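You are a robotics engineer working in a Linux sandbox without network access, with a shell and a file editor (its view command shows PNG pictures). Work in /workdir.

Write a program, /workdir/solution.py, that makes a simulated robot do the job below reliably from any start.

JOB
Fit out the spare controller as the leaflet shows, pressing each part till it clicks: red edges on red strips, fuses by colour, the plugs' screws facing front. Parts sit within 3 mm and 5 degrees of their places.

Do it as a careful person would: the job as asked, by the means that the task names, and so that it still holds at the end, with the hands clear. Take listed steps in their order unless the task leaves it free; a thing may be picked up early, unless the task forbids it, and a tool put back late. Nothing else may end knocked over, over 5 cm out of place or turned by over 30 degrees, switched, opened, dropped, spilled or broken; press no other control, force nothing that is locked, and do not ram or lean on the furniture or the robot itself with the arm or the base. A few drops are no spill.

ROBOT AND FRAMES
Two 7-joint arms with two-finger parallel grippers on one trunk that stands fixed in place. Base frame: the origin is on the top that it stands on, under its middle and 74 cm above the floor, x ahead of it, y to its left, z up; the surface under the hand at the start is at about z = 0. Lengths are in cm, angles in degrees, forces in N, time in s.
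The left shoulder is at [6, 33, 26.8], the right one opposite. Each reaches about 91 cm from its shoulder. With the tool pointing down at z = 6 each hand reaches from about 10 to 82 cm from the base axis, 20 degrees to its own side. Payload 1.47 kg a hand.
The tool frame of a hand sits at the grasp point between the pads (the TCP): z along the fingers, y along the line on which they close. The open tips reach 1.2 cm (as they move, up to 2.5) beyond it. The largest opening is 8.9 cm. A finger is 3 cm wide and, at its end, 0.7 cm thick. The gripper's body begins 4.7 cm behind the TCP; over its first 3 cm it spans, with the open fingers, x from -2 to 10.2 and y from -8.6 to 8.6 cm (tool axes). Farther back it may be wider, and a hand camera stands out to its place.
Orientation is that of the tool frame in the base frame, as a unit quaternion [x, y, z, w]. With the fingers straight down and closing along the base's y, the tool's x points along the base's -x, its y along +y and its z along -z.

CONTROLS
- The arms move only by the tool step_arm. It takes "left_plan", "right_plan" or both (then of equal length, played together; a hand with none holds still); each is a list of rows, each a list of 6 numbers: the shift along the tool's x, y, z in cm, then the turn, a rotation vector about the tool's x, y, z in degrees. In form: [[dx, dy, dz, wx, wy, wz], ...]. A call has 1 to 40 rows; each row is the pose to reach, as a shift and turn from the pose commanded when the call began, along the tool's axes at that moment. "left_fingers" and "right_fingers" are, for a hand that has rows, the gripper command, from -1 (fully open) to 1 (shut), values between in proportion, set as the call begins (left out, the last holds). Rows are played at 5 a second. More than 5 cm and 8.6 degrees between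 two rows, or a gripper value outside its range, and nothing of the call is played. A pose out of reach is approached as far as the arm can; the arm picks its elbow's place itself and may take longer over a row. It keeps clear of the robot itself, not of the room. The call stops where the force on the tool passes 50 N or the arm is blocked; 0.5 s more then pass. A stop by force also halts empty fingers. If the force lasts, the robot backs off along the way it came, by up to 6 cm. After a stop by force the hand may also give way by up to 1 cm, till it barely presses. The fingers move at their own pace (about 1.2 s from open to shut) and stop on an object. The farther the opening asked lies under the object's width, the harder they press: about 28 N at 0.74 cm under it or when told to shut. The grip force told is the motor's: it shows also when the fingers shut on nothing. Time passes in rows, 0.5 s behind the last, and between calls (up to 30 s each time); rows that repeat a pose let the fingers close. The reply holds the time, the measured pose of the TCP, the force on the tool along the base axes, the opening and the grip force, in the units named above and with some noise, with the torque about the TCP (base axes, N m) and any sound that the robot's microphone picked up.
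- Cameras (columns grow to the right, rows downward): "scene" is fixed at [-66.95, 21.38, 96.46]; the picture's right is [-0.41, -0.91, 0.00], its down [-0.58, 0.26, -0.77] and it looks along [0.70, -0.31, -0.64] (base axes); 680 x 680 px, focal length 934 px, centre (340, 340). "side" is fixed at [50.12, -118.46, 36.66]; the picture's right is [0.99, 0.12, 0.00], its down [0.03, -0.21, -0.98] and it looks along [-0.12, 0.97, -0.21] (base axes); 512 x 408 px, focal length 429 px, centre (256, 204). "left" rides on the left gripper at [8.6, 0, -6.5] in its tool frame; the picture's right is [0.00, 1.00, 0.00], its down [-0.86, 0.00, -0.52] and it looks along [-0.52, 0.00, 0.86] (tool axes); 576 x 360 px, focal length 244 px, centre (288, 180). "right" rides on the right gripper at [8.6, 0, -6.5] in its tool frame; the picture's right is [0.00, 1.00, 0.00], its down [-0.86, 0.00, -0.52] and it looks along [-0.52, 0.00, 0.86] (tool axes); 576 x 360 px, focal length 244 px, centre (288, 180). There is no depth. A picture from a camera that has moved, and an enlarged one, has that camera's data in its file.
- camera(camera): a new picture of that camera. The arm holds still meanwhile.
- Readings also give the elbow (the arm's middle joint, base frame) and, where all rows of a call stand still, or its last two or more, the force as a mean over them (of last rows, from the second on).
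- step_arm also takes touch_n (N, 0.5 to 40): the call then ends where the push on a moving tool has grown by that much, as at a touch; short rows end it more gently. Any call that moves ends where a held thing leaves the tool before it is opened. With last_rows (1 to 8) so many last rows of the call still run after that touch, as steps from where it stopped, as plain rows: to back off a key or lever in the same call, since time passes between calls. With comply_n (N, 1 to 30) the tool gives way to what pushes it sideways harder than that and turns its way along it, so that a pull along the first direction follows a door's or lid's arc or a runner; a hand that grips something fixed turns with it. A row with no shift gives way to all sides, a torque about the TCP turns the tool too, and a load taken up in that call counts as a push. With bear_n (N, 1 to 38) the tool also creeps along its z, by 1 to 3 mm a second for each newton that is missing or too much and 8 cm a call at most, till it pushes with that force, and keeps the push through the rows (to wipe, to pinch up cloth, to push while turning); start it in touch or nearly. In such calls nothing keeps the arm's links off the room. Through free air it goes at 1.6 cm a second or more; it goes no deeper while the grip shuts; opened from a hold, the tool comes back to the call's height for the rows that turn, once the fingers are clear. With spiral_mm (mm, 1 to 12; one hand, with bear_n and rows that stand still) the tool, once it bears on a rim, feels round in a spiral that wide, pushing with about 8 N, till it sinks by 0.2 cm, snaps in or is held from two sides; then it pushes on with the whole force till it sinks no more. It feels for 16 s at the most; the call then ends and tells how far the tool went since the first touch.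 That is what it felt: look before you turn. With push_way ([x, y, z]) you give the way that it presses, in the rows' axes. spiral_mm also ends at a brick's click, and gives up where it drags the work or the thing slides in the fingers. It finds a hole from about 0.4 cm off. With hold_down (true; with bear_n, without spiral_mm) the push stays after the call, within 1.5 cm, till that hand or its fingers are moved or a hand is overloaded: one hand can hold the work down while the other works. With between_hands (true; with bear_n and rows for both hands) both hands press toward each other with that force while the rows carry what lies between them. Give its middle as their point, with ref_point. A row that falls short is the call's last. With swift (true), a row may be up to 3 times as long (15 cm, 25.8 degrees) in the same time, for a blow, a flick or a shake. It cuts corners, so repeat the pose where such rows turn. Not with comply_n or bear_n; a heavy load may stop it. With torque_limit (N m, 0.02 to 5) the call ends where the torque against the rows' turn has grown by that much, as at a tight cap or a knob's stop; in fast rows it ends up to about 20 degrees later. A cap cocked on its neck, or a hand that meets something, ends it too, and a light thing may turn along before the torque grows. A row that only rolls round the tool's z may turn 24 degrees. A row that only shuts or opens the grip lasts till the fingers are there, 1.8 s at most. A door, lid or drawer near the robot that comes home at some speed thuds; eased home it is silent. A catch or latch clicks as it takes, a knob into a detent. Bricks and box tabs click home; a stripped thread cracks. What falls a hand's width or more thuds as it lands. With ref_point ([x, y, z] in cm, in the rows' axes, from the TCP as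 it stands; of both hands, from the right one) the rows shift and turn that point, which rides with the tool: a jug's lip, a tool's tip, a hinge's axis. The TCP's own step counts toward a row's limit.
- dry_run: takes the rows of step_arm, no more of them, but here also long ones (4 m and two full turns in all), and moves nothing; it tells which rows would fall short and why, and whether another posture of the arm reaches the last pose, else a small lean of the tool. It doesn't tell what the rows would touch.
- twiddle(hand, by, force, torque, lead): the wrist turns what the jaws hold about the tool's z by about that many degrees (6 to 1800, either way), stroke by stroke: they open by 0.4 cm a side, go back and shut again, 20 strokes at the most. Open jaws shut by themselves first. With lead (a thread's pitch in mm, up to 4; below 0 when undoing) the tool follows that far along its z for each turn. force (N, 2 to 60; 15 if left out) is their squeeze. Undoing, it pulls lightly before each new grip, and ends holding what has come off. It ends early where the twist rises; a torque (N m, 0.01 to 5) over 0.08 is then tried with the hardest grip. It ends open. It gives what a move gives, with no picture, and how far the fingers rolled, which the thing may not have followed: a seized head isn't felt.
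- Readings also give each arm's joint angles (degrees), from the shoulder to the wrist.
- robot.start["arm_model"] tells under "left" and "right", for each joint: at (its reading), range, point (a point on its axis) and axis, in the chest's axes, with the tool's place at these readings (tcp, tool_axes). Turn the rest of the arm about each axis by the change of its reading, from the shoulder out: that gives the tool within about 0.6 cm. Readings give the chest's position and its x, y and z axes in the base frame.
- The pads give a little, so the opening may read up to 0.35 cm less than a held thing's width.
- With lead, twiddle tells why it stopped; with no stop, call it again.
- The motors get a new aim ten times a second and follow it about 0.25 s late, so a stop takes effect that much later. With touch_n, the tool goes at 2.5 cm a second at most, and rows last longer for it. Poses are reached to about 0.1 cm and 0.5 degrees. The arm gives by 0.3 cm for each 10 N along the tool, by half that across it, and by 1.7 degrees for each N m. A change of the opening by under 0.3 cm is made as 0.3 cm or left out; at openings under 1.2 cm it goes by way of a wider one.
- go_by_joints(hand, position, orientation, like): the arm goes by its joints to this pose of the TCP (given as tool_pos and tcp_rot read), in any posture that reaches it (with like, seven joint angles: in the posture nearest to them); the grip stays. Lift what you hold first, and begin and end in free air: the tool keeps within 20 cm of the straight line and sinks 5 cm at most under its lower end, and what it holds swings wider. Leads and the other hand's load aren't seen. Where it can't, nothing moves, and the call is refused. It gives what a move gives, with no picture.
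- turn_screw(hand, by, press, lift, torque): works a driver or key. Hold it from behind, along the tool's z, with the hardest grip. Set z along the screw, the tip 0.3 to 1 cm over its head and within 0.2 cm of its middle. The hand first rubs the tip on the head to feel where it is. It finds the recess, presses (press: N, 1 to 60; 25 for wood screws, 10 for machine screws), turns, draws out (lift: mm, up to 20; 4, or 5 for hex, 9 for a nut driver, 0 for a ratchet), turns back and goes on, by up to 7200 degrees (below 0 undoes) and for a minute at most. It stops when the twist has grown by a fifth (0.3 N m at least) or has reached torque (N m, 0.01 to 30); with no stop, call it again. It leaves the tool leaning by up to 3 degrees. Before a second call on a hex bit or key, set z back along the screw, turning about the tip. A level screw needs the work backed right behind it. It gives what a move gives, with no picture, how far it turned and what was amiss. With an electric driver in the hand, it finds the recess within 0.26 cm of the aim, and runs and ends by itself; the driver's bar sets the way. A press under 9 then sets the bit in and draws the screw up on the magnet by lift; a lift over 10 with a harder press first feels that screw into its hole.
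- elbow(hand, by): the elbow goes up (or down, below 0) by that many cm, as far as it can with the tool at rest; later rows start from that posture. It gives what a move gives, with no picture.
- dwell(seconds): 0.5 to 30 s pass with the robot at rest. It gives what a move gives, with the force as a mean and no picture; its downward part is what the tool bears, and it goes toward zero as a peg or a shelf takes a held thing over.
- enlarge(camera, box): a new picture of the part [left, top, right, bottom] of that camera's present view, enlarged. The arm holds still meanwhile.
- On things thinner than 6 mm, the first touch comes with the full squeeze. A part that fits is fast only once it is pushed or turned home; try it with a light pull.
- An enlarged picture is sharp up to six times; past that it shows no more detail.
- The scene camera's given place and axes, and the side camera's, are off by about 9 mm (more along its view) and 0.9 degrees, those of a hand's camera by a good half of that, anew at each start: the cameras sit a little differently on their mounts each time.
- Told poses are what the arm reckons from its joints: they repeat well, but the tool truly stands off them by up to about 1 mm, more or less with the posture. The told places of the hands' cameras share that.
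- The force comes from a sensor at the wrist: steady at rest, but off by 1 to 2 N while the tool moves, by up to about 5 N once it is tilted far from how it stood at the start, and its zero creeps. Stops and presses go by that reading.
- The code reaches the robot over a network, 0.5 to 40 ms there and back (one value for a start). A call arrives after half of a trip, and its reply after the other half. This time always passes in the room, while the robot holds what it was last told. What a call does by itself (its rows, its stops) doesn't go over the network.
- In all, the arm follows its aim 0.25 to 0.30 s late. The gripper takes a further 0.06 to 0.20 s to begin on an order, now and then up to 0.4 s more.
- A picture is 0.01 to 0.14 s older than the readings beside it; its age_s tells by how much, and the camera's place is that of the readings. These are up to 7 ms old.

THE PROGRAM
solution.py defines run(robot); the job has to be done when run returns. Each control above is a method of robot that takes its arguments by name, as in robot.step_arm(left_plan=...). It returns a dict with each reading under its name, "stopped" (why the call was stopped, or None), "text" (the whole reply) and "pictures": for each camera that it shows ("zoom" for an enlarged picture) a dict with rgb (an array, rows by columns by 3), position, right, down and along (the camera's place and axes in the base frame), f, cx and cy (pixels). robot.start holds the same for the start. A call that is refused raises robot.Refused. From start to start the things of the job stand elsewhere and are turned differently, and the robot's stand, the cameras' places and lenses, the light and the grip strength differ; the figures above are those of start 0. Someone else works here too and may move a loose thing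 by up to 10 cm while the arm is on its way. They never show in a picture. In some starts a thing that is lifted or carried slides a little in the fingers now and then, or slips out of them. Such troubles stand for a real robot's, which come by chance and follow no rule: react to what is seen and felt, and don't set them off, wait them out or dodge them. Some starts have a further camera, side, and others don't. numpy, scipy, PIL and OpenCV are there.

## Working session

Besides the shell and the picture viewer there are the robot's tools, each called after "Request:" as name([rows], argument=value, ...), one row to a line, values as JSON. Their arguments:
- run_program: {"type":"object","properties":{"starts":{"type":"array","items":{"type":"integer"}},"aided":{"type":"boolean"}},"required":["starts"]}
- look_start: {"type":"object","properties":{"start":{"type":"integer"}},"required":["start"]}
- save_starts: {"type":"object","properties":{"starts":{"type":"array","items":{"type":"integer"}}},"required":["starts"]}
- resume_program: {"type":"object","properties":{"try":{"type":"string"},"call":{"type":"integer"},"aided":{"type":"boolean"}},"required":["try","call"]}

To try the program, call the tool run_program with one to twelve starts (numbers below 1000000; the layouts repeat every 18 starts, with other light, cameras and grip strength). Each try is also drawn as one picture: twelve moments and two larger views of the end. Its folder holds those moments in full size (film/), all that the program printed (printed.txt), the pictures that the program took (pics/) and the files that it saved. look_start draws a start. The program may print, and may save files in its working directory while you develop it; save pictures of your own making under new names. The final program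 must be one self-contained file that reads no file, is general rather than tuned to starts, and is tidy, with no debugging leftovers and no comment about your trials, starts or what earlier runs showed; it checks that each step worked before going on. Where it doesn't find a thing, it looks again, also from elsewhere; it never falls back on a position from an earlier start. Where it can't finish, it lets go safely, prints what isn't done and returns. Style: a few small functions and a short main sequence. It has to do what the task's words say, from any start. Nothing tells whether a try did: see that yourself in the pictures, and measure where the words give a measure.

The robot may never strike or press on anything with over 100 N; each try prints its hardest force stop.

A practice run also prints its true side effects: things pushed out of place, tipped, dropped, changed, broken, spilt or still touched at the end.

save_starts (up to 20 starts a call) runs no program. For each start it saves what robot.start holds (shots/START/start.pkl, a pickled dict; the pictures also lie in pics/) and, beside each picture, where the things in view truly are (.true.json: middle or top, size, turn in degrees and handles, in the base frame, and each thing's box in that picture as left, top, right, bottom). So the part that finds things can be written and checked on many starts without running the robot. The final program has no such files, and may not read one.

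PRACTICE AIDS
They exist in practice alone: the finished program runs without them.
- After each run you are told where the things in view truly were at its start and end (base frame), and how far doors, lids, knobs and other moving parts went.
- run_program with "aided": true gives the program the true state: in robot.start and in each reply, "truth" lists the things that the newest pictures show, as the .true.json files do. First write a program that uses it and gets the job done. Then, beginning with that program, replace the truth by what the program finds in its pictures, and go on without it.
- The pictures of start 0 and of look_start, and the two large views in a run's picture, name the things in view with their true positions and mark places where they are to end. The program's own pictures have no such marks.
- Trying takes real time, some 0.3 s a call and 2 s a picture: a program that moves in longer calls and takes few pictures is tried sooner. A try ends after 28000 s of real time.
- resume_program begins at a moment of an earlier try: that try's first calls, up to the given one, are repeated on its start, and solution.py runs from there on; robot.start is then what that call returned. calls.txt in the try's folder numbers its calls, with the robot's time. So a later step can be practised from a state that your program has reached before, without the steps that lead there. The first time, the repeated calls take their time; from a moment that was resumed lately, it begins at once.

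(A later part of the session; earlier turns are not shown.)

```bash
cd /workdir; ls; ls runs src v | head -120; cat src/a_geometry.py src/b_models.py
```

```text
__pycache__
ba.py
cal005.npy
cal005b.npy
eng.py
kin.py
lib.py
mfit.py
mfit2.py
mfit3.py
mont.py
ortho.py
pics
runs
shots
solution.py
src
start0
summ.py
summ2.py
t.py
v
runs:
002_start2
003_start2
004_start2
005_start2
006_start1
007_start1

src:
a_geometry.py
b_models.py
c_arm.py

v:
a.png
b.png
scenes0.png
scenes1.png
scenes2.png
"""Fits out the spare controller: drivers, processor, relay, fuses, plugs, fan bridge and fan.

Everything is modelled as coloured boxes. The hand cameras are calibrated on the controller, and a
part is located by fitting its model to enlarged pictures. A part that lies on its side is passed
from one hand to the other to bring it upright. Lengths are in cm, angles in degrees, and poses are
4 x 4 matrices in the base frame unless their name says otherwise.
"""
import itertools

import cv2
import numpy as np
from numpy.linalg import inv, norm
from scipy.spatial.transform import Rotation


class Trouble(Exception):
    """A step could not be planned, or its check failed."""


# ---------------------------------------------------------------- poses and boxes

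def shift(x, y, z):
    pose = np.eye(4)
    pose[:3, 3] = x, y, z
    return pose


def twist(six):
    """The pose given by a shift and a rotation vector."""
    pose = shift(*six[:3])
    pose[:3, :3] = Rotation.from_rotvec(six[3:], degrees=True).as_matrix()
    return pose


def untwist(pose):
    return np.r_[pose[:3, 3], Rotation.from_matrix(pose[:3, :3]).as_rotvec(degrees=True)]


def turn(axis, angle):
    return twist(angle * np.eye(6)[3 + "xyz".index(axis)])


def carry(pose, points):
    return points @ np.swapaxes(pose[..., :3, :3], -1, -2) + (pose[:3, 3] if pose.ndim == 2 else pose[:, None, :3, 3])


def heading(vector):
    return np.degrees(np.arctan2(vector[1], vector[0]))


PALETTE = dict(table=(135, 103, 72), red=(185, 50, 46), blue=(35, 80, 150), tray=(90, 150, 205),
               green=(65, 160, 95), pcb=(35, 90, 55), black=(42, 42, 42), white=(200, 200, 196),
               gold=(170, 135, 60), orange=(215, 115, 45), yellow=(212, 168, 42), metal=(170, 170, 168))
COLOURS = list(PALETTE)


def box(colour, x, y, dx, dy, bottom, top):
    return [(COLOURS.index(colour), x - dx / 2, y - dy / 2, bottom, x + dx / 2, y + dy / 2, top)]


def boxes(colour, xs, ys, dx, dy, bottom, top):
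    return [box(colour, x, y, dx, dy, bottom, top)[0] for x in xs for y in ys]


def walls(colour, x, y, outer, inner, bottom, top):
    """Four walls round a rectangular hole."""
    (ox, oy), (ix, iy) = outer, inner
    return (boxes(colour, x + BOTH * (ox + ix) / 4, [y], (ox - ix) / 2, oy, bottom, top)
            + boxes(colour, [x], y + BOTH * (oy + iy) / 4, ix, (oy - iy) / 2, bottom, top))


def row(count, pitch):
    return (np.arange(count) - (count - 1) / 2) * pitch


BOTH = row(2, 2)


class Model:
    """A rigid thing made of coloured boxes."""

    def __init__(self, pieces):
        pieces = np.array(pieces, float)
        self.colour, self.low, self.high = pieces[:, 0].astype(int), pieces[:, 1:4], pieces[:, 4:]
        self.middle = (self.low.min(0) + self.high.max(0)) / 2
        self.size = self.high.max(0) - self.low.min(0)
        self.corners = self.skin(1e3)

    def skin(self, spacing):
        """Points on the faces of all boxes."""
        points = []
        for low, high in zip(self.low, self.high):
            steps = [np.linspace(0, 1, int(np.ceil(length / spacing)) + 1) for length in high - low]
            grid = np.array(list(itertools.product(*steps)))
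            points.append(low + grid[((grid == 0) | (grid == 1)).any(1)] * (high - low))
        return np.vstack(points)

    def distance(self, points):
        """How far points lie outside the boxes (negative inside)."""
        best = np.full(points.shape[:-1], np.inf)
        for low, high in zip(self.low, self.high):
            out = np.maximum(low - points, points - high)
            best = np.minimum(best, norm(np.maximum(out, 0), axis=-1) + np.minimum(out.max(-1), 0))
        return best
# ---------------------------------------------------------------- the things of the job
# The controller's frame has x to the right and y to the back, as in the leaflet's view from above.
# A part's frame is turned like the controller's once the part is fitted, with z = 0 at its lowest point.

PCB_TOP = 1.2
DRIVER_X = row(5, 2.8)
PLUG_X = {3: -5.6, 4: -0.8, 6: 5.0}
FUSE_X = dict(red=4.6, yellow=7.4)


def controller_model():
    z = PCB_TOP
    pieces = box("pcb", 0, 0, 16.7, 12.6, 0, z) + walls("tray", 0, 0, (17.4, 13.3), (16.8, 12.7), 0, 1.55)
    for colour, side in (("red", -1), ("black", 1)):
        pieces += boxes(colour, DRIVER_X + side * .635, [.8], .37, 2.14, z, 2.03)
        pieces += box(colour, -5.4, -4 + side * 1.27, 3.92, .37, z, 2.03)
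        pieces += walls("black", .8 + side * .6, -4, (1.2, 2.1), (.14, 1.04), z, 2.18)
        pieces += walls("tray", side * 8.1, .8, (1.0, 4.18), (.445, 3.62), z, 2.18)
    for poles, x in PLUG_X.items():
        pieces += walls("green", x, 5, (poles * .508 + .2, 1.09), (poles * .508 - .11, .78), z, 2.08)
    for colour, x in FUSE_X.items():
        pieces += walls("black", x, -4, (.745, 2.09), (.145, 1.51), z, 2.08) + box(colour, x, -4, 1.93, 3.23, z, z + .003)
    return Model(pieces + boxes("metal", DRIVER_X, [.8], .45, .45, z, 1.95))


def driver_model():
    return Model(box("red", -.637, 0, .286, 2.03, .58, 1.0) + box("black", .637, 0, .286, 2.03, .58, .83)
                 + box("white", .143, 0, 1.274, 2.03, .83, 1.0) + box("blue", 0, 0, .87, 1.3, 1.0, 2.29)
                 + boxes("gold", BOTH * .635, row(8, .254), .07, .07, 0, .58))


def processor_model():
    return Model(box("black", 0, 0, 4.99, 2.85, .84, 1.0) + box("red", 0, -1.27, 3.83, .33, .59, 1.01)
                 + box("black", 0, 1.27, 3.83, .26, .59, .84) + box("metal", .9, 0, 1.8, 1.6, 1.0, 1.3)
                 + box("metal", -2.25, 0, .69, .87, 1.0, 1.27) + boxes("gold", row(15, .254), BOTH * 1.27, .07, .07, 0, .59))


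def relay_model():
    return Model(box("orange", 0, 0, 2.27, 1.72, .82, 3.19) + boxes("gold", BOTH * .6, BOTH * .3, .07, .36, 0, .82))


def fuse_model(colour):
    return Model(box(colour, 0, 0, .36, 1.78, .655, 1.71) + box(colour, 0, 0, .5, 1.88, 1.71, 1.885)
                 + boxes("metal", [0], BOTH * .46, .07, .517, 0, .655))


def plug_model(poles):
    length, xs = poles * .508, row(poles, .508)
    return Model(box("green", 0, 0, length - .015, 1.285, .78, 2.06) + box("green", 0, 0, length - .19, .7, 0, .78)
                 + boxes("metal", xs, [-.69], .28, .1, 1.3, 1.58) + boxes("black", xs, [.105], .32, .4, 2.0, 2.063))


def bridge_model():
    return Model(boxes("white", BOTH * 8.1, [0], .37, 3.52, 0, 3.5) + boxes("white", BOTH * 7.8, [0], 1.02, 4.82, 3.5, 3.8)
                 + boxes("white", [0], BOTH * 1.98, 14.58, .86, 3.5, 3.8) + boxes("white", BOTH * 2.5, [0], 1.26, 3.1, 3.5, 3.8)
                 + walls("white", 0, 0, (4.68, 4.68), (4.08, 4.08), 3.8, 4.3))


def fan_model():
    return Model(box("black", 0, 0, 3.99, 3.99, 0, 1.48) + boxes("white", [0], [0], 1.45, .8, 1.48, 1.49)
                 + boxes("white", [0], [0], .8, 1.45, 1.48, 1.49))


CONTROLLER = controller_model()
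HOLDER = Model(box("white", 0, 0, 8, 3.2, 0, 1.1))
LEAFLET = Model(box("white", 0, 0, 42, 1, 0, 32.5))
LEAFLET_LEAN = turn("x", -35)


# ---------------------------------------------------------------- the robot's own shape

DOWN = turn("y", 180)
CAMERA = np.array([[0, -.8562, -.5166, 8.62], [1, 0, 0, 0], [0, -.5166, .8562, -6.49], [0, 0, 0, 1]])
FULL_OPENING = 8.9
MAST = Model(box("black", 0, 0, 9.6, 9.6, 0, 9) + box("black", -2, 0, 18.5, 5.4, 8.5, 12)
             + box("black", -2, 0, 6, 4.4, 12, 40) + box("black", -6, 0, 10, 6, 40, 90))
PALM = Model(box("white", 0, 0, 6.4, 9, -8, -4) + box("white", 0, 0, 7.6, 10.4, -18, -8)
             + box("black", -4.9, 0, 2.6, 3.6, -12.3, -8) + box("black", 8.9, 0, 3.4, 3.2, -10.2, -6.4))


def tip_length(opening):
    """How far the finger tips reach beyond the TCP; the linkage swings them forward as they shut."""
    return np.sqrt(5.5 ** 2 - (opening / 2 - .9) ** 2) - 3


def finger_model(opening):
    half, tip = opening / 2, tip_length(opening)
    return Model(boxes("black", [0], BOTH * (half + .33), 3.15, .66, tip - 4, tip)
                 + boxes("black", [0], BOTH * (half + 1), 1.6, .7, tip - 4, tip - .45)
                 + boxes("black", [0], BOTH * (half + 1.4), 3.1, 2.4, tip - 6.5, tip - 4)
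                 + boxes("black", [0], BOTH * (half + 3.3), 1.4, 1.6, tip - 9, tip - 4.5))
```

```bash
cd /workdir; cat src/c_arm.py; cat eng.py; cat lib.py
```

```text
# ---------------------------------------------------------------- arms

class Chain:
    """Kinematics of one arm, for many postures at once."""

    def __init__(self, model, chest):
        self.at, self.axis = np.array(model["at"]), np.array(model["axis"])
        self.low, self.high = np.array(model["range"]).T
        self.point = np.array(model["point"]) + chest
        self.tool = shift(*np.add(model["tcp"], chest))
        self.tool[:3, :3] = Rotation.from_matrix(np.transpose(model["tool_axes"])).as_matrix()

    def forward(self, postures):
        """The tool poses, and the points and axes of the joints."""
        turns = (np.atleast_2d(postures) - self.at)[:, :, None] * self.axis
        spin = Rotation.from_rotvec(turns.reshape(-1, 3), degrees=True).as_matrix().reshape(-1, 7, 3, 3)
        links = np.tile(np.eye(4), (len(spin), 7, 1, 1))
        links[..., :3, :3], links[..., :3, 3] = spin, self.point - np.einsum("njab,jb->nja", spin, self.point)
        for joint in range(1, 7):
            links[:, joint] = links[:, joint - 1] @ links[:, joint]
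        points, axes = (np.einsum("njab,jb->nja", links[..., :3, :3], v) for v in (self.point, self.axis))
        return links[:, 6] @ self.tool, points + links[..., :3, 3], axes

    def solve(self, goals, postures, relax=1.0, steps=36):
        """Damped least squares; while `relax` acts, the elbow drifts up and the joints off their ends."""
        q = np.array(postures, float)
        for step in range(steps):
            tool, points, axes = self.forward(q)
            spin = Rotation.from_matrix(goals[..., :3, :3] @ tool[:, :3, :3].transpose(0, 2, 1)).as_rotvec()
            error = np.c_[(goals[..., :3, 3] - tool[:, :3, 3]) / 30, spin][..., None]
            jt = np.concatenate([np.cross(axes, tool[:, None, :3, 3] - points) / 30, axes], 2)
            j = jt.transpose(0, 2, 1)
            pull = .6 * (np.clip(q, self.low + 30, self.high - 30) - q) - q * [0, 0, .1, 0, .05, 0, 0]
            pull = np.radians(pull)[..., None] * relax * (step < steps - 6)
            move = (pull + jt @ np.linalg.solve(j @ jt + 1e-3 * np.eye(6), error - j @ pull))[..., 0]
            q = np.clip(q + np.degrees(move) / np.maximum(1, 2 * abs(move).max(1))[:, None], self.low + 8, self.high - 8)
        return q, norm(error[..., 0], axis=1) < 2e-3

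    def postures(self, goals):
        """Postures that reach the goals, and the number of the goal that each one reaches."""
        wrists = [(0, 80, roll) for roll in (-120, 0, 120)] + [(a, 50, roll) for a in (-75, 75) for roll in (-90, 90)]
        seeds = [[heading(goal[:3, 3] - self.point[0]) * self.axis[0, 2], 0, 0, 110, *wrist] for goal in goals for wrist in wrists]
        index = np.repeat(np.arange(len(goals)), len(wrists))
        q, solved = self.solve(np.array(goals)[index], seeds)
        return q[solved], index[solved]

    def balls(self, postures):
        """Tool poses, and centres and radii of balls that cover the arm from the shoulder to the wrist."""
        tool, p, _ = self.forward(postures)
        spans = [(0, 2, (.1, .35, .6, .85), 8.5), (3, 4, (0, .2, .4), 8), (3, 4, (.6, .8, 1), 6.5), (4, 6, (.35,), 6.5)]
        centres = [p[:, a] + t * (p[:, b] - p[:, a]) for a, b, ts, _ in spans for t in ts] + [p[:, 6] - 8 * tool[:, :3, 2]]
        return tool, np.stack(centres, 1), np.array([r for _, _, ts, r in spans for _ in ts] + [5.5])


class Arm:
    """One arm with its gripper and camera."""

    def __init__(self, cell, side):
        self.cell, self.side = cell, side
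        self.chain = Chain(cell.state["arm_model"][side], cell.state["chest position"])
        self.mount = np.eye(4)      # how the camera sits off its told place
        self.table = None           # the bench's colour in this camera
        self.part = None            # what the fingers hold ...
        self.held = None            # ... and its pose in the tool frame

    def read(self, name):
        return np.array(self.cell.state[f"{self.side}_{name}"])

    @property
    def other(self):
        return next(arm for arm in self.cell.arms if arm is not self)

    @property
    def joints(self):
        return self.read("joint angles")

    @property
    def opening(self):
        return float(self.read("opening"))

    @property
    def pose(self):
        pose = shift(*self.read("tool_pos"))
        pose[:3, :3] = Rotation.from_quat(self.read("tcp_rot")).as_matrix()
        return pose

    def shape(self, opening=None):
        """Points on the gripper and on what it holds, in the tool frame."""
        points = [PALM.skin(4), finger_model(self.opening if opening is None else opening).skin(3.5)]
        if self.part:
            points.append(carry(self.held, Model([[0, *self.part.model.low.min(0), *self.part.model.high.max(0)]]).skin(3)))
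        return np.vstack(points)

    def clearance(self, postures, obstacles, other=None, hands=True):
        """For each posture, the least distance to the obstacles, the mast and the other arm (in posture `other`)."""
        tool, centres, radii = self.chain.balls(postures)
        shape = self.shape()
        points = np.concatenate([carry(tool, shape), centres], 1)
        pad = np.r_[np.zeros(len(shape)), radii]
        gaps = [model.distance(carry(inv(pose), points)) - pad for model, pose in [(MAST, np.eye(4)), *obstacles]]
        for arm in self.cell.arms:
            column = norm(points - np.clip(points, arm.chain.point[0] * [1, 1, 0], arm.chain.point[0]), axis=-1) - 7.5 - pad
            gaps.append(column if arm is not self else column[:, np.r_[:len(shape), -3:0]])
        if other is not False:
            tool, centres, radii = self.other.chain.balls(self.other.joints if other is None else other)
            gaps += [norm(points - centres[:, [k]], axis=-1) - radius - pad for k, radius in enumerate(radii)]
            local = carry(inv(tool), points)
            models = [PALM, finger_model(self.other.opening)]
            gaps += [(model.distance(local) - pad)[:, 0 if hands else len(shape):] for model in models]
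        return np.min([gap.min(1) for gap in gaps], 0)

    def route(self, goal):
        """Postures to pass on a clear way to the goal posture, or None."""
        start, obstacles = self.joints, self.cell.obstacles()
        margin = min(1.5, self.clearance([start, goal], obstacles).min() - .3)

        def clear(a, b):
            steps = np.linspace(a, b, int(abs(b - a).max() / 5) + 3)
            return self.clearance(steps, obstacles).min() > margin

        if clear(start, goal):
            return [goal]
        spread = np.random.default_rng(0).normal(size=(240, 7)) * np.linspace(.2, 1.4, 240)[:, None]
        vias = np.clip((start + goal) / 2 + spread * [35, 25, 15, 25, 25, 30, 50], self.chain.low + 15, self.chain.high - 15)
        vias = vias[self.clearance(vias, obstacles) > 3]
        vias = vias[np.argsort(norm(vias - start, axis=1) + norm(vias - goal, axis=1))][:40]
        for via in vias:
            if clear(start, via) and clear(via, goal):
                return [via, goal]
        firsts, seconds = [via for via in vias if clear(start, via)], [via for via in vias if clear(via, goal)]
        return next(([a, b, goal] for a in firsts[:6] for b in seconds[:6] if clear(a, b)), None)

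    def travel(self, posture):
        """Goes to a posture by the joints, in legs short enough to be taken as planned. False if it can't."""
        for via in self.route(posture) or [None]:
            if via is None:
                return False
            tools = self.chain.forward(np.linspace(self.joints, via, 9))[0][:, :3, 3]
            bow = norm(tools - np.linspace(tools[0], tools[-1], 9), axis=1).max()
            for q in np.linspace(self.joints, via, 2 + int(np.sqrt(bow / 4)))[1:]:
                pose = self.chain.forward(q)[0][0]
                try:
                    reply = self.cell.call("go_by_joints", hand=self.side, position=pose[:3, 3].tolist(), like=q.tolist(),
                                           orientation=Rotation.from_matrix(pose[:3, :3]).as_quat().tolist())
                except self.cell.robot.Refused:
                    return False
                if reply["stopped"]:
                    return False
        return True

    def effort(self, postures):
        """The cost of going to postures: their distance, and how cramped they are."""
        ends = np.maximum(0, 25 - np.minimum(postures - self.chain.low, self.chain.high - postures)).sum(1)
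        return abs(postures - self.joints).max(1) / 100 + (abs(postures[:, 2]) + ends * 4) / 60

    def reach(self, goals, costs=None, margin=1.5):
        """Goes to the best of several tool poses and returns its number."""
        q, index = self.chain.postures(goals)
        if len(q):
            cost = self.effort(q) + (0 if costs is None else np.array(costs)[index])
            free = self.clearance(q, self.cell.obstacles()) > margin
            for k in [k for k in np.argsort(cost) if free[k]][:8]:
                if self.travel(q[k]):
                    return index[k]
        raise Trouble(f"the {self.side} hand finds no clear way")

    def step(self, rows, **options):
        return self.cell.call("step_arm", **{self.side + "_plan": np.array(rows, float).tolist()}, **options)

    def move(self, goal, pace=2.5, rest=1, **options):
        """Moves the tool in a straight line, by `pace` cm a row at the most."""
        way = untwist(inv(self.pose) @ goal)
        count = int(np.clip(np.ceil(max(norm(way[:3]) / pace, norm(way[3:]) / 7)), 1, 40 - rest))
        return self.step([way * min(1, (k + 1) / count) for k in range(count + rest)], **options)

    def place(self, goal, tolerance=.02):
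        """Moves the tool and corrects it until it reads the goal."""
        for _ in range(4):
            reply = self.move(goal, rest=2)
            error = untwist(inv(goal) @ self.pose)
            if reply["stopped"] or norm(error[:3]) > 1:
                raise Trouble(f"the {self.side} hand fell short: {reply['stopped'] or 'out of reach'}")
            if norm(error[:3]) < tolerance and norm(error[3:]) < .3:
                return

    def fingers(self, opening):
        command = float(np.clip(1 - 2 * opening / FULL_OPENING, -1, 1))
        return self.step([[0] * 6], **{self.side + "_fingers": command})

    def picture(self, target=None, width=None):
        """A picture from this hand; with a target, enlarged to show `width` cm round it."""
        if target is None:
            return View(self.cell.call("camera", camera=self.side)["pictures"][self.side], self)
        lens = self.cell.start["pictures"][self.side]
        frame = np.array(lens["rgb"].shape[1::-1])
        x, y, depth = carry(inv(self.pose @ CAMERA @ self.mount), np.array(target, float))
        half = frame / 2 * np.clip(width * lens["f"] / depth / frame[1], 1 / 6, 1)
        middle = np.clip(np.array([x, y]) / depth * lens["f"] + [lens["cx"], lens["cy"]], half, frame - half)
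        corners = np.r_[middle - half, middle + half].round().astype(int).tolist()
        return View(self.cell.call("enlarge", camera=self.side, box=corners)["pictures"]["zoom"], self)

    def aim(self, target, distance, elevations, bearings=range(0, 360, 30)):
        """Points the camera at a target; a bearing is the way it looks, seen from above."""
        angles = list(itertools.product(elevations, bearings))
        goals = [looking(target, distance, elevation, bearing) @ inv(CAMERA @ self.mount) for elevation, bearing in angles]
        return angles[self.reach(goals, [abs(elevation - elevations[0]) / 8 for elevation, _ in angles])]


def looking(target, distance, elevation, bearing):
    """The pose of a hand camera that looks down at a target, with the fingers on its far side."""
    return shift(*target) @ turn("z", bearing + 90) @ turn("x", 270 - elevation + 0) @ shift(0, 0, -distance)
import itertools
import cv2, numpy as np
from scipy.spatial.transform import Rotation
from scipy.optimize import least_squares
inv=np.linalg.inv
PALETTE = dict(table=(135,103,72), red=(185,50,46), blue=(35,80,150), tray=(90,150,205), green=(65,160,95),
               pcb=(35,90,55), black=(42,42,42), white=(200,200,196), gold=(170,135,60), orange=(215,115,45),
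               yellow=(212,168,42), metal=(170,170,168))
NAMES=list(PALETTE)
def tone(rgb):
    r,g,b=np.moveaxis(np.log(np.asarray(rgb,np.float32)+12),-1,0)
    return np.stack([(r+g+b)/6,(r-b)*.7,g-(r+b)/2],-1)
def apply(T,P): return P@T[:3,:3].T+T[:3,3]
def box(colour,x,y,dx,dy,z0,z1): return [(NAMES.index(colour),x-dx/2,y-dy/2,z0,x+dx/2,y+dy/2,z1)]
def ring(colour,x,y,dx,dy,ix,iy,z0,z1):
    return sum((box(colour,x+s*(dx+ix)/4,y,(dx-ix)/2,dy,z0,z1)+box(colour,x,y+s*(dy+iy)/4,ix,(dy-iy)/2,z0,z1) for s in(-1,1)),[])
class Model:
    def __init__(s,boxes):
        b=np.array(boxes,float);s.colour=b[:,0].astype(int);s.lo=b[:,1:4];s.hi=b[:,4:]
class View:
    def __init__(s,p,pose):
        s.rgb=p['rgb'];s.f=p['f'];s.c=np.array([p['cx'],p['cy']])-.5;s.pose=pose;s.tone=tone(cv2.GaussianBlur(s.rgb.astype(np.float32),(0,0),.7))
    def project(s,P): return P[...,:2]/P[...,2:]*s.f+s.c
    def rays(s,u): return np.c_[(u-s.c)/s.f,np.ones(len(u))]
def cast(scene,rays):
    """scene: (model, camera_from_model). returns depth, colour, normal(cam frame)"""
    depth=np.full(len(rays),1e3);colour=np.zeros(len(rays),int);normal=np.zeros((len(rays),3))
    for m,T in scene:
        o=inv(T)[:3,3];d=(1/(rays@T[:3,:3]+1e-9)).astype(np.float32).T[:,:,None]
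        a=(m.lo-o).astype(np.float32).T[:,None]*d;b=(m.hi-o).astype(np.float32).T[:,None]*d
        enter=np.minimum(a,b);t=enter.max(0);t[(t>np.maximum(a,b).min(0))|(t<0)]=2e3
        k=t.argmin(1);i=np.arange(len(rays));t=t[i,k];hit=t<depth
        depth[hit]=t[hit];colour[hit]=m.colour[k[hit]];normal[hit]=T[:3,:3].T[enter[:,i,k].argmax(0)[hit]]
    return depth,colour,normal
EDGES=[(a,np.roll([0,i,j],a)) for a in range(3) for i in(0,1) for j in(0,1)]
def outline(view,m,T,others=(),gap=7):
    step=gap*np.linalg.norm(apply(T,(m.lo+m.hi).mean(0)/2))/view.f
    K,U,A=[],[],[]
    for k,size in enumerate(m.hi-m.lo):
        for a,corner in EDGES:
            n=int(size[a]/step+.6)
            if n:
                U.append(corner+np.outer((np.arange(n)+.5)/n,np.eye(3)[a]));K+=[k]*n;A+=[a]*n
    K,U,A=np.array(K),np.vstack(U),np.array(A)
    P=apply(T,m.lo[K]+U*(m.hi-m.lo)[K]);u=view.project(P)
    ok=(P[:,2]>1)&(u>4).all(1)&(u<np.array(view.rgb.shape[1::-1])-5).all(1)
    K,U,A,P,u=K[ok],U[ok],A[ok],P[ok],u[ok]
    t=view.project(P+.01*T[:3,:3].T[A])-u;n=t[:,::-1]*[1,-1]/np.linalg.norm(t,axis=1)[:,None]
    scene=[(m,T),*others]
    (d0,c0,n0),(d1,c1,n1)=[cast(scene,view.rays(u+s*.25*n)) for s in(-1,1)]
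    ok=(abs(np.minimum(d0,d1)-P[:,2])<.04)&((c0!=c1)|(abs((n0*n1).sum(1))<.9))
    up=view.pose[2,:3];pal=np.array(list(PALETTE.values()),float)
    look=[tone(pal[c]*np.where(c>0,.55+.45*abs(nn@up),.8)[:,None]) for c,nn in((c0,n0),(c1,n1))]
    return K[ok],U[ok],u[ok],n[ok],((look[1]-look[0])*(c0!=c1)[:,None])[ok]
def snap(view,u,n,contrast,radius):
    s=np.arange(-radius-1,radius+1.1,.5);prof=0
    for k in(-1.5,0,1.5):
        q=((u+k*n[:,::-1]*[1,-1])[:,None]+s[:,None]*n[:,None]).astype(np.float32)
        prof=prof+cv2.remap(view.tone,q,None,cv2.INTER_LINEAR,borderMode=cv2.BORDER_REPLICATE)/3
    g=prof[:,2:]-prof[:,:-2];s=s[1:-1];size=np.linalg.norm(contrast,axis=1)[:,None]
    g=np.where(size>.15,(g*contrast[:,None]).sum(2)/(size+1e-9),np.linalg.norm(g,axis=2))
    peak=(g[:,1:-1]>=g[:,2:])&(g[:,1:-1]>g[:,:-2])
    k=(peak*g[:,1:-1]*np.exp(-(s[1:-1]/radius)**2)).argmax(1)+1;i=np.arange(len(u))
    a,b,c=g[i,k-1],g[i,k],g[i,k+1]
    off=s[k]+.25*np.clip((a-c)/(a-2*b+c-1e-9),-1,1)
    return u+off[:,None]*n,np.clip(b/.08,0,1)*peak[i,k-1]*(b>.015)
def fit(make,x0,sigma,radii=(12,6,3,3),gap=7,ret=False):
    """make(x) -> list of (view, model, cam_from_model, others)"""
    x=np.array(x0,float)
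    for R in radii:
        obs=[]
        for v,m,T,o in make(x):
            K,U,u,n,c=outline(v,m,T,o,gap)
            q,w=snap(v,u,n,c,R) if len(u) else (u,np.zeros(0));obs.append((K,U,q,n,w))
        W=np.concatenate([o[4] for o in obs])
        def res(x): return np.concatenate([((v.project(apply(T,m.lo[K]+U*(m.hi-m.lo)[K]))-q)*n).sum(1) for (v,m,T,o),(K,U,q,n,w) in zip(make(x),obs)])
        r=res(x);J=np.array([(res(x+1e-4*e)-r)/1e-4 for e in np.eye(len(x))]).T;dx=np.zeros(len(x))
        for it in range(8):
            w=W/(1+((r+J@dx)/(R/4))**2)/(R*2)
            H=J.T@(J*w[:,None])+np.diag(1/np.square(sigma));dx=-np.linalg.solve(H,J.T@(w*r)+(x-x0)/np.square(sigma))
        x+=dx
    r=r+J@dx
    return x,(W*(abs(r)<1.2)).mean(),np.sqrt(np.diag(inv(H)))
def draw(v,m,T,o=(),gap=3,im=None):
    im=v.rgb.copy() if im is None else im
    for p in outline(v,m,T,o,gap)[2]: im[int(round(p[1])),int(round(p[0]))]=(255,0,255)
    return im
import numpy as np, pickle, cv2
from scipy.spatial.transform import Rotation as Rot
def T(R=np.eye(3),p=(0,0,0)):
    M=np.eye(4);M[:3,:3]=R;M[:3,3]=p;return M
def Rz(a): return Rot.from_euler('z',a,degrees=True).as_matrix()
def Ry(a): return Rot.from_euler('y',a,degrees=True).as_matrix()
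def Rx(a): return Rot.from_euler('x',a,degrees=True).as_matrix()
inv=np.linalg.inv
DOWN=np.diag([-1.,1,-1])
CAM=T(np.array([[0,1,0],[-.8563,0,-.5165],[-.5165,0,.8563]]).T,(8.63,0,-6.5))
def down(p,yaw=0,tilt=0): return T(Rz(yaw)@DOWN@Ry(tilt),p)
class Dev:
    def __init__(s,robot):
        s.r=robot;s.st=dict(robot.start);s.shots=[];s.log=open('dbg.txt','w')
    def P(s,*a): print(*a,file=s.log,flush=True)
    def up(s,r):
        s.st.update(r);return r
    def pose(s,h): return T(Rot.from_quat(s.st[h+'_tcp_rot']).as_matrix(),s.st[h+'_tool_pos'])
    def move(s,h,G,v=4.0,w=8.0,fing=None,hold=0,**k):
        while True:
            D=inv(s.pose(h))@G;rv=Rot.from_matrix(D[:3,:3]).as_rotvec(degrees=True);d=D[:3,3]
            n=max(1,int(np.ceil(max(np.linalg.norm(d)/v,np.linalg.norm(rv)/w))))
            rows=[list(map(float,np.r_[d,rv]*(i+1)/n)) for i in range(n)]
            rows+= [rows[-1]]*hold
            a={h+'_plan':rows[:40]}
            if fing is not None:a[h+'_fingers']=fing
            r=s.up(s.r.step_arm(**a,**k))
            if r['stopped']: s.P('STOP',r['stopped'])
            if n<=40 or r['stopped']:
                e=np.linalg.norm(s.pose(h)[:3,3]-G[:3,3])
                if e>0.3: s.P('short',e,r['text'][-400:])
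                return r
    def grip(s,h,f,n=2):
        return s.up(s.r.step_arm(**{h+'_plan':[[0]*6]*n,h+'_fingers':f}))
    def jump(s,h,G,like=None):
        k={} if like is None else {'like':list(map(float,like))}
        return s.up(s.r.go_by_joints(hand=h,position=G[:3,3].tolist(),orientation=Rot.from_matrix(G[:3,:3]).as_quat().tolist(),**k))
    def shot(s,cam,tag,at=None,zoom=1,box=None):
        if zoom==1 and box is None: p=s.r.camera(camera=cam)['pictures'][cam]
        else:
            if box is None:
                c=inv(s.pose(cam)@CAM)@np.r_[at,1];u=288+243.5*c[0]/c[2];v=180+243.5*c[1]/c[2]
                w,h=288/zoom,180/zoom;u=np.clip(u,w,576-w);v=np.clip(v,h,360-h)
                box=[int(round(x)) for x in (u-w,v-h,u+w,v+h)]
            p=s.r.enlarge(camera=cam,box=box)['pictures']['zoom']
        p=dict(p,tag=tag,cam=cam,read={k:v for k,v in s.st.items() if k not in('pictures','text','truth','arm_model')})
        s.shots.append(p);return p
    def save(s): pickle.dump(s.shots,open('shots.pkl','wb'))
def view(at,dist,yaw,elev):
    """tool pose whose camera looks at `at` from dist; elev 90 = straight down; tool vertical at elev 59"""
    R=Rz(yaw)@DOWN@Ry(elev-58.9)
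    if (R@CAM[:3,2])[2]>-np.sin(np.radians(elev))+0.01 or (R@CAM[:3,2])[2]<-np.sin(np.radians(elev))-0.01: R=Rz(yaw)@DOWN@Ry(58.9-elev)
    c=np.array(at)-dist*(R@CAM[:3,2])
    return T(R,c-R@CAM[:3,3])
```

View /workdir/start0/pics/000_scene.png

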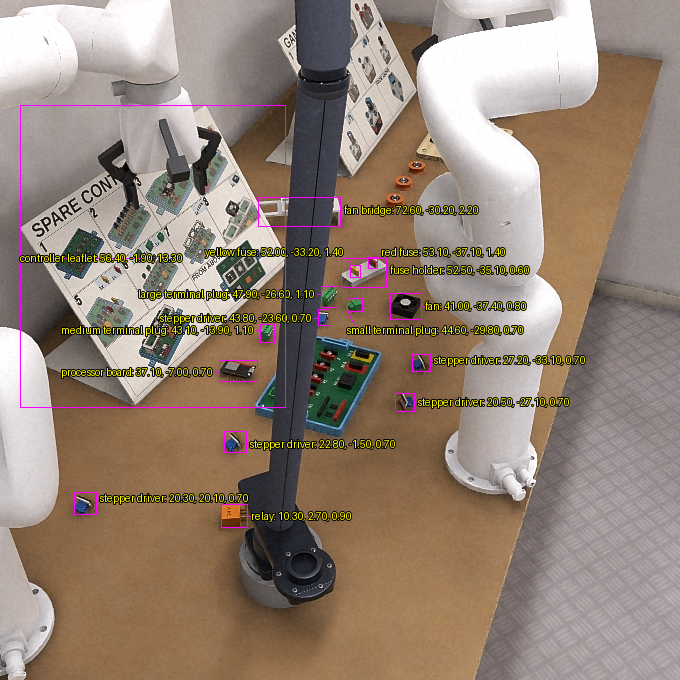

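```bash
cd /workdir; ls runs/005_start2/pics | head -100 | tr '\n' ' '; ls shots/0 shots/0/pics; python3 -c "
import json
d=json.load(open('shots/0/pics/000_scene.true.json'))
print(json.dumps(d)[:3500])"; cat mont.py; cat summ2.py
```

```text
000_left.json 000_left.png 000_right.json 000_right.png 000_scene.json 000_scene.png 000_side.json 000_side.png 005_right.json 005_right.png 006_zoom.json 006_zoom.png 007_zoom.json 007_zoom.png 008_zoom.json 008_zoom.png 009_zoom.json 009_zoom.png 010_zoom.json 010_zoom.png 011_zoom.json 011_zoom.png 013_right.json 013_right.png 014_zoom.json 014_zoom.png 015_zoom.json 015_zoom.png 016_zoom.json 016_zoom.png 017_zoom.json 017_zoom.png 018_zoom.json 018_zoom.png 019_zoom.json 019_zoom.png 021_right.json 021_right.png 022_zoom.json 022_zoom.png 023_zoom.json 023_zoom.png 024_zoom.json 024_zoom.png 025_zoom.json 025_zoom.png 026_zoom.json 026_zoom.png 027_zoom.json 027_zoom.png 030_right.json 030_right.png 031_zoom.json 031_zoom.png 032_zoom.json 032_zoom.png 033_zoom.json 033_zoom.png 034_zoom.json 034_zoom.png 035_zoom.json 035_zoom.png 036_zoom.json 036_zoom.png 038_right.json 038_right.png 039_zoom.json 039_zoom.png 040_zoom.json 040_zoom.png 041_zoom.json 041_zoom.png 042_zoom.json 042_zoom.png 043_zoom.json 043_zoom.png 044_zoom.json 044_zoom.png 046_right.json 046_right.png 047_zoom.json 047_zoom.png 048_zoom.json 048_zoom.png 049_zoom.json 049_zoom.png 050_zoom.json 050_zoom.png 051_zoom.json 051_zoom.png 052_zoom.json 052_zoom.png 055_zoom.json 055_zoom.png 057_zoom.json 057_zoom.png 059_zoom.json 059_zoom.png 062_zoom.json 062_zoom.png shots/0:
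pics
start.pkl

shots/0/pics:
000_left.json
000_left.png
000_left.true.json
000_right.json
000_right.png
000_right.true.json
000_scene.json
000_scene.png
000_scene.true.json
000_side.json
000_side.png
000_side.true.json
{"time_s": 0.0, "things": [{"name": "stepper driver", "centre": [27.2, -33.1, 0.7], "size": [1.6, 2.0, 2.3], "yaw": 84.0, "tilt": 105, "foot_top_z": [-0.3, 1.8], "box": [412, 354, 430, 371]}, {"name": "stepper driver", "centre": [43.8, -23.6, 0.7], "size": [1.6, 2.0, 2.3], "yaw": 151.0, "tilt": 105, "foot_top_z": [-0.3, 1.8], "box": [318, 309, 329, 325]}, {"name": "stepper driver", "centre": [22.8, -1.5, 0.7], "size": [1.6, 2.0, 2.3], "yaw": 107.0, "tilt": 105, "foot_top_z": [-0.3, 1.8], "box": [224, 431, 246, 452]}, {"name": "stepper driver", "centre": [20.5, -27.1, 0.7], "size": [1.6, 2.0, 2.3], "yaw": -97.0, "tilt": 105, "foot_top_z": [-0.3, 1.8], "box": [395, 393, 414, 411]}, {"name": "stepper driver", "centre": [20.3, 20.1, 0.7], "size": [1.6, 2.0, 2.3], "yaw": 130.0, "tilt": 105, "foot_top_z": [-0.3, 1.8], "box": [74, 492, 96, 514]}, {"name": "processor board", "centre": [37.1, -7.0, 0.7], "size": [5.1, 2.9, 1.3], "yaw": 48.0, "tilt": 0, "foot_top_z": [0.0, 1.3], "box": [219, 360, 257, 381]}, {"name": "relay", "centre": [10.3, 2.7, 0.9], "size": [2.3, 1.8, 3.2], "yaw": 160.0, "tilt": 90, "foot_top_z": [0.0, 1.8], "box": [221, 504, 247, 527]}, {"name": "red fuse", "centre": [53.1, -37.1, 1.4], "size": [0.5, 1.9, 1.9], "yaw": -74.0, "tilt": 0, "foot_top_z": [0.5, 2.4], "box": [368, 257, 377, 268]}, {"name": "yellow fuse", "centre": [52.0, -33.2, 1.4], "size": [0.5, 1.9, 1.9], "yaw": -74.0, "tilt": 0, "foot_top_z": [0.5, 2.4], "box": [350, 265, 360, 277]}, {"name": "small terminal plug", "centre": [44.6, -29.8, 0.7], "size": [1.5, 1.3, 2.1], "yaw": 1.0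, "tilt": 90, "foot_top_z": [0.0, 1.3], "box": [347, 298, 362, 311]}, {"name": "medium terminal plug", "centre": [43.1, -13.9, 1.1], "size": [2.0, 1.3, 2.1], "yaw": -44.0, "tilt": 0, "foot_top_z": [0.0, 2.1], "box": [260, 324, 274, 342]}, {"name": "large terminal plug", "centre": [47.9, -26.6, 1.1], "size": [3.0, 1.3, 2.1], "yaw": -54.0, "tilt": 0, "foot_top_z": [0.0, 2.1], "box": [321, 286, 337, 307]}, {"name": "fan bridge", "centre": [72.6, -30.2, 2.2], "size": [16.6, 4.8, 4.3], "yaw": -107.0, "tilt": 0, "foot_top_z": [0.0, 4.3], "box": [258, 197, 340, 226]}, {"name": "fan", "centre": [41.0, -37.4, 0.8], "size": [4.0, 4.0, 1.5], "yaw": -138.0, "tilt": 0, "foot_top_z": [0.0, 1.5], "box": [390, 293, 421, 319]}, {"name": "controller leaflet", "centre": [56.4, -1.9, 13.3], "size": [42.0, 19.3, 26.5], "yaw": -54.0, "tilt": 0, "foot_top_z": [0.0, 26.5], "box": [20, 105, 285, 407]}, {"name": "fuse holder", "centre": [52.5, -35.1, 0.6], "size": [8.0, 3.2, 1.1], "yaw": -74.0, "tilt": 0, "foot_top_z": [0.0, 1.1], "box": [341, 258, 386, 287]}]}
import sys
from PIL import Image, ImageDraw
def mont(files,out,cols=3,scale=1.0,label=True):
    ims=[Image.open(f).convert('RGB') if isinstance(f,str) else Image.fromarray(f) for f in files]
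    w=max(i.width for i in ims);h=max(i.height for i in ims)
    rows=(len(ims)+cols-1)//cols
    W=Image.new('RGB',(w*min(cols,len(ims)),h*rows))
    for k,i in enumerate(ims):
        W.paste(i,((k%cols)*w,(k//cols)*h))
        if label: ImageDraw.Draw(W).text(((k%cols)*w+3,(k//cols)*h+3),files[k].split('/')[-1] if isinstance(files[k],str) else str(k),fill=(255,255,0))
    if scale!=1: W=W.resize((int(W.width*scale),int(W.height*scale)),Image.LANCZOS)
    W.save(out)
if __name__=='__main__':
    mont(sys.argv[4:],sys.argv[1],int(sys.argv[2]),float(sys.argv[3]))
import json,glob,pickle,collections
A=collections.defaultdict(list)
for s in range(18):
    th={}
    for f in glob.glob(f'shots/{s}/pics/*.true.json'):
        for t in json.load(open(f))['things']:
            th[(t['name'],tuple(t['centre']))]=t
    st=pickle.load(open(f'shots/{s}/start.pkl','rb'))
    print(s,len(th),st['left_tool_pos'],st['right_tool_pos'],[ (c,round(p['f'])) for c,p in st['pictures'].items()], st['chest position'], st['arm_model']['left']['point'][0], st['arm_model']['right']['point'][0])
    for k,t in th.items(): A[t['name']].append((s,t))
for n,L in A.items():
    print(n,collections.Counter(t['tilt'] for s,t in L), set(tuple(t['size']) for s,t in L))
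    print('   x',min(t['centre'][0] for s,t in L),max(t['centre'][0] for s,t in L),'y',min(t['centre'][1] for s,t in L),max(t['centre'][1] for s,t in L))
print([(s,t['centre'][:2],t['yaw']) for s,t in A['controller leaflet']])
```

```bash
cd /workdir; cd runs/005_start2/pics; python3 ../../../mont.py /workdir/v/a.png 3 1.0 005_right.png 006_zoom.png 013_right.png 055_zoom.png 057_zoom.png 059_zoom.png; ls | grep png | tail -45 | tr '\n' ' '; cat /workdir/mfit3.py | head -80
```

```text
049_zoom.png 050_zoom.png 051_zoom.png 052_zoom.png 055_zoom.png 057_zoom.png 059_zoom.png 062_zoom.png 064_zoom.png 066_zoom.png 069_zoom.png 071_zoom.png 073_zoom.png 076_zoom.png 078_zoom.png 080_zoom.png 083_zoom.png 085_zoom.png 087_zoom.png 090_zoom.png 092_zoom.png 095_zoom.png 097_zoom.png 100_zoom.png 102_zoom.png 105_zoom.png 107_zoom.png 110_zoom.png 112_zoom.png 115_zoom.png 117_zoom.png 119_zoom.png 122_zoom.png 124_zoom.png 127_zoom.png 129_zoom.png 132_zoom.png 134_zoom.png 137_zoom.png 139_zoom.png 141_zoom.png 144_zoom.png 146_zoom.png 148_zoom.png 150_zoom.png from mfit import *
import re,io,contextlib
txt="zb=1.264 zs=2.054 pcbx=16.044 pcby=11.969 tx=16.752 ty=12.737 tix=16.264 tiy=12.086 zt=1.611 dx0=-0.001 dp=2.717 dr=0.615 dy=0.658 sw=0.372 sl=2.080 cx=-5.229 cy=-3.991 cr=1.231 cl=3.812 cw=0.358 zc=2.076 px0=-5.430 py=4.729 pl=0.003 pw=1.055 pil=-0.298 piw=0.757 zp=2.109 px1=-0.779 px2=4.847 rx=0.779 rs=0.586 ry=-3.993 rw=2.041 rsw=0.130 rsl=1.018 zr=2.203 bx=7.862 by=0.661 bw=0.974 bl=4.051 biw=0.433 bil=3.531 zbr=2.198 fx0=4.459 fy=-3.994 fw=0.723 fl=2.023 fsw=0.142 fsl=1.477 zf=2.108 fpx0=4.470 fpy=-3.994 fpw=1.874 fpl=3.130 fx1=7.170 fpx1=7.181"
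p0={k:float(v)*1.0305 if k[0]!='z' else 1+(float(v)-1)*1.03 for k,v in re.findall(r'(\w+)=(\S+)',txt)};p0['dp']=2.8;p0['dx0']=0
c0=np.load('cal005b.npy');c0[2]-=.57;V=[View(p,camT(p)) for p in S[:42] if p['tag']=='boardz']
def build(P):
    for k,v in p0.items():P(k,v)
    m=board(P);cal=dT([P('c%d'%i,c0[i]*(1 if i<3 else 20))/(1 if i<3 else 20) for i in range(6)])
    B=T(Rz(P('yaw',-45)),(P('X',25.954+.0),P('Y',-13.76),0))
    e=[T(p=(P('u%d'%i),P('v%d'%i),P('w%d'%i))) for i in range(6)]
    return [(v,m,inv(v.pose@cal)@e[i//6]@B,()) for i,v in enumerate(V)]
sig={k+str(i):.03 for k in 'uvw' for i in range(9)};sig.update(dp=1e-4,dx0=1e-4)
g,p=pfit(build,(16,10,6,4,3,3),gap=12,sig=sig)
np.save('cal005b.npy',[p['c%d'%i]/(1 if i<3 else 20) for i in range(6)])
```

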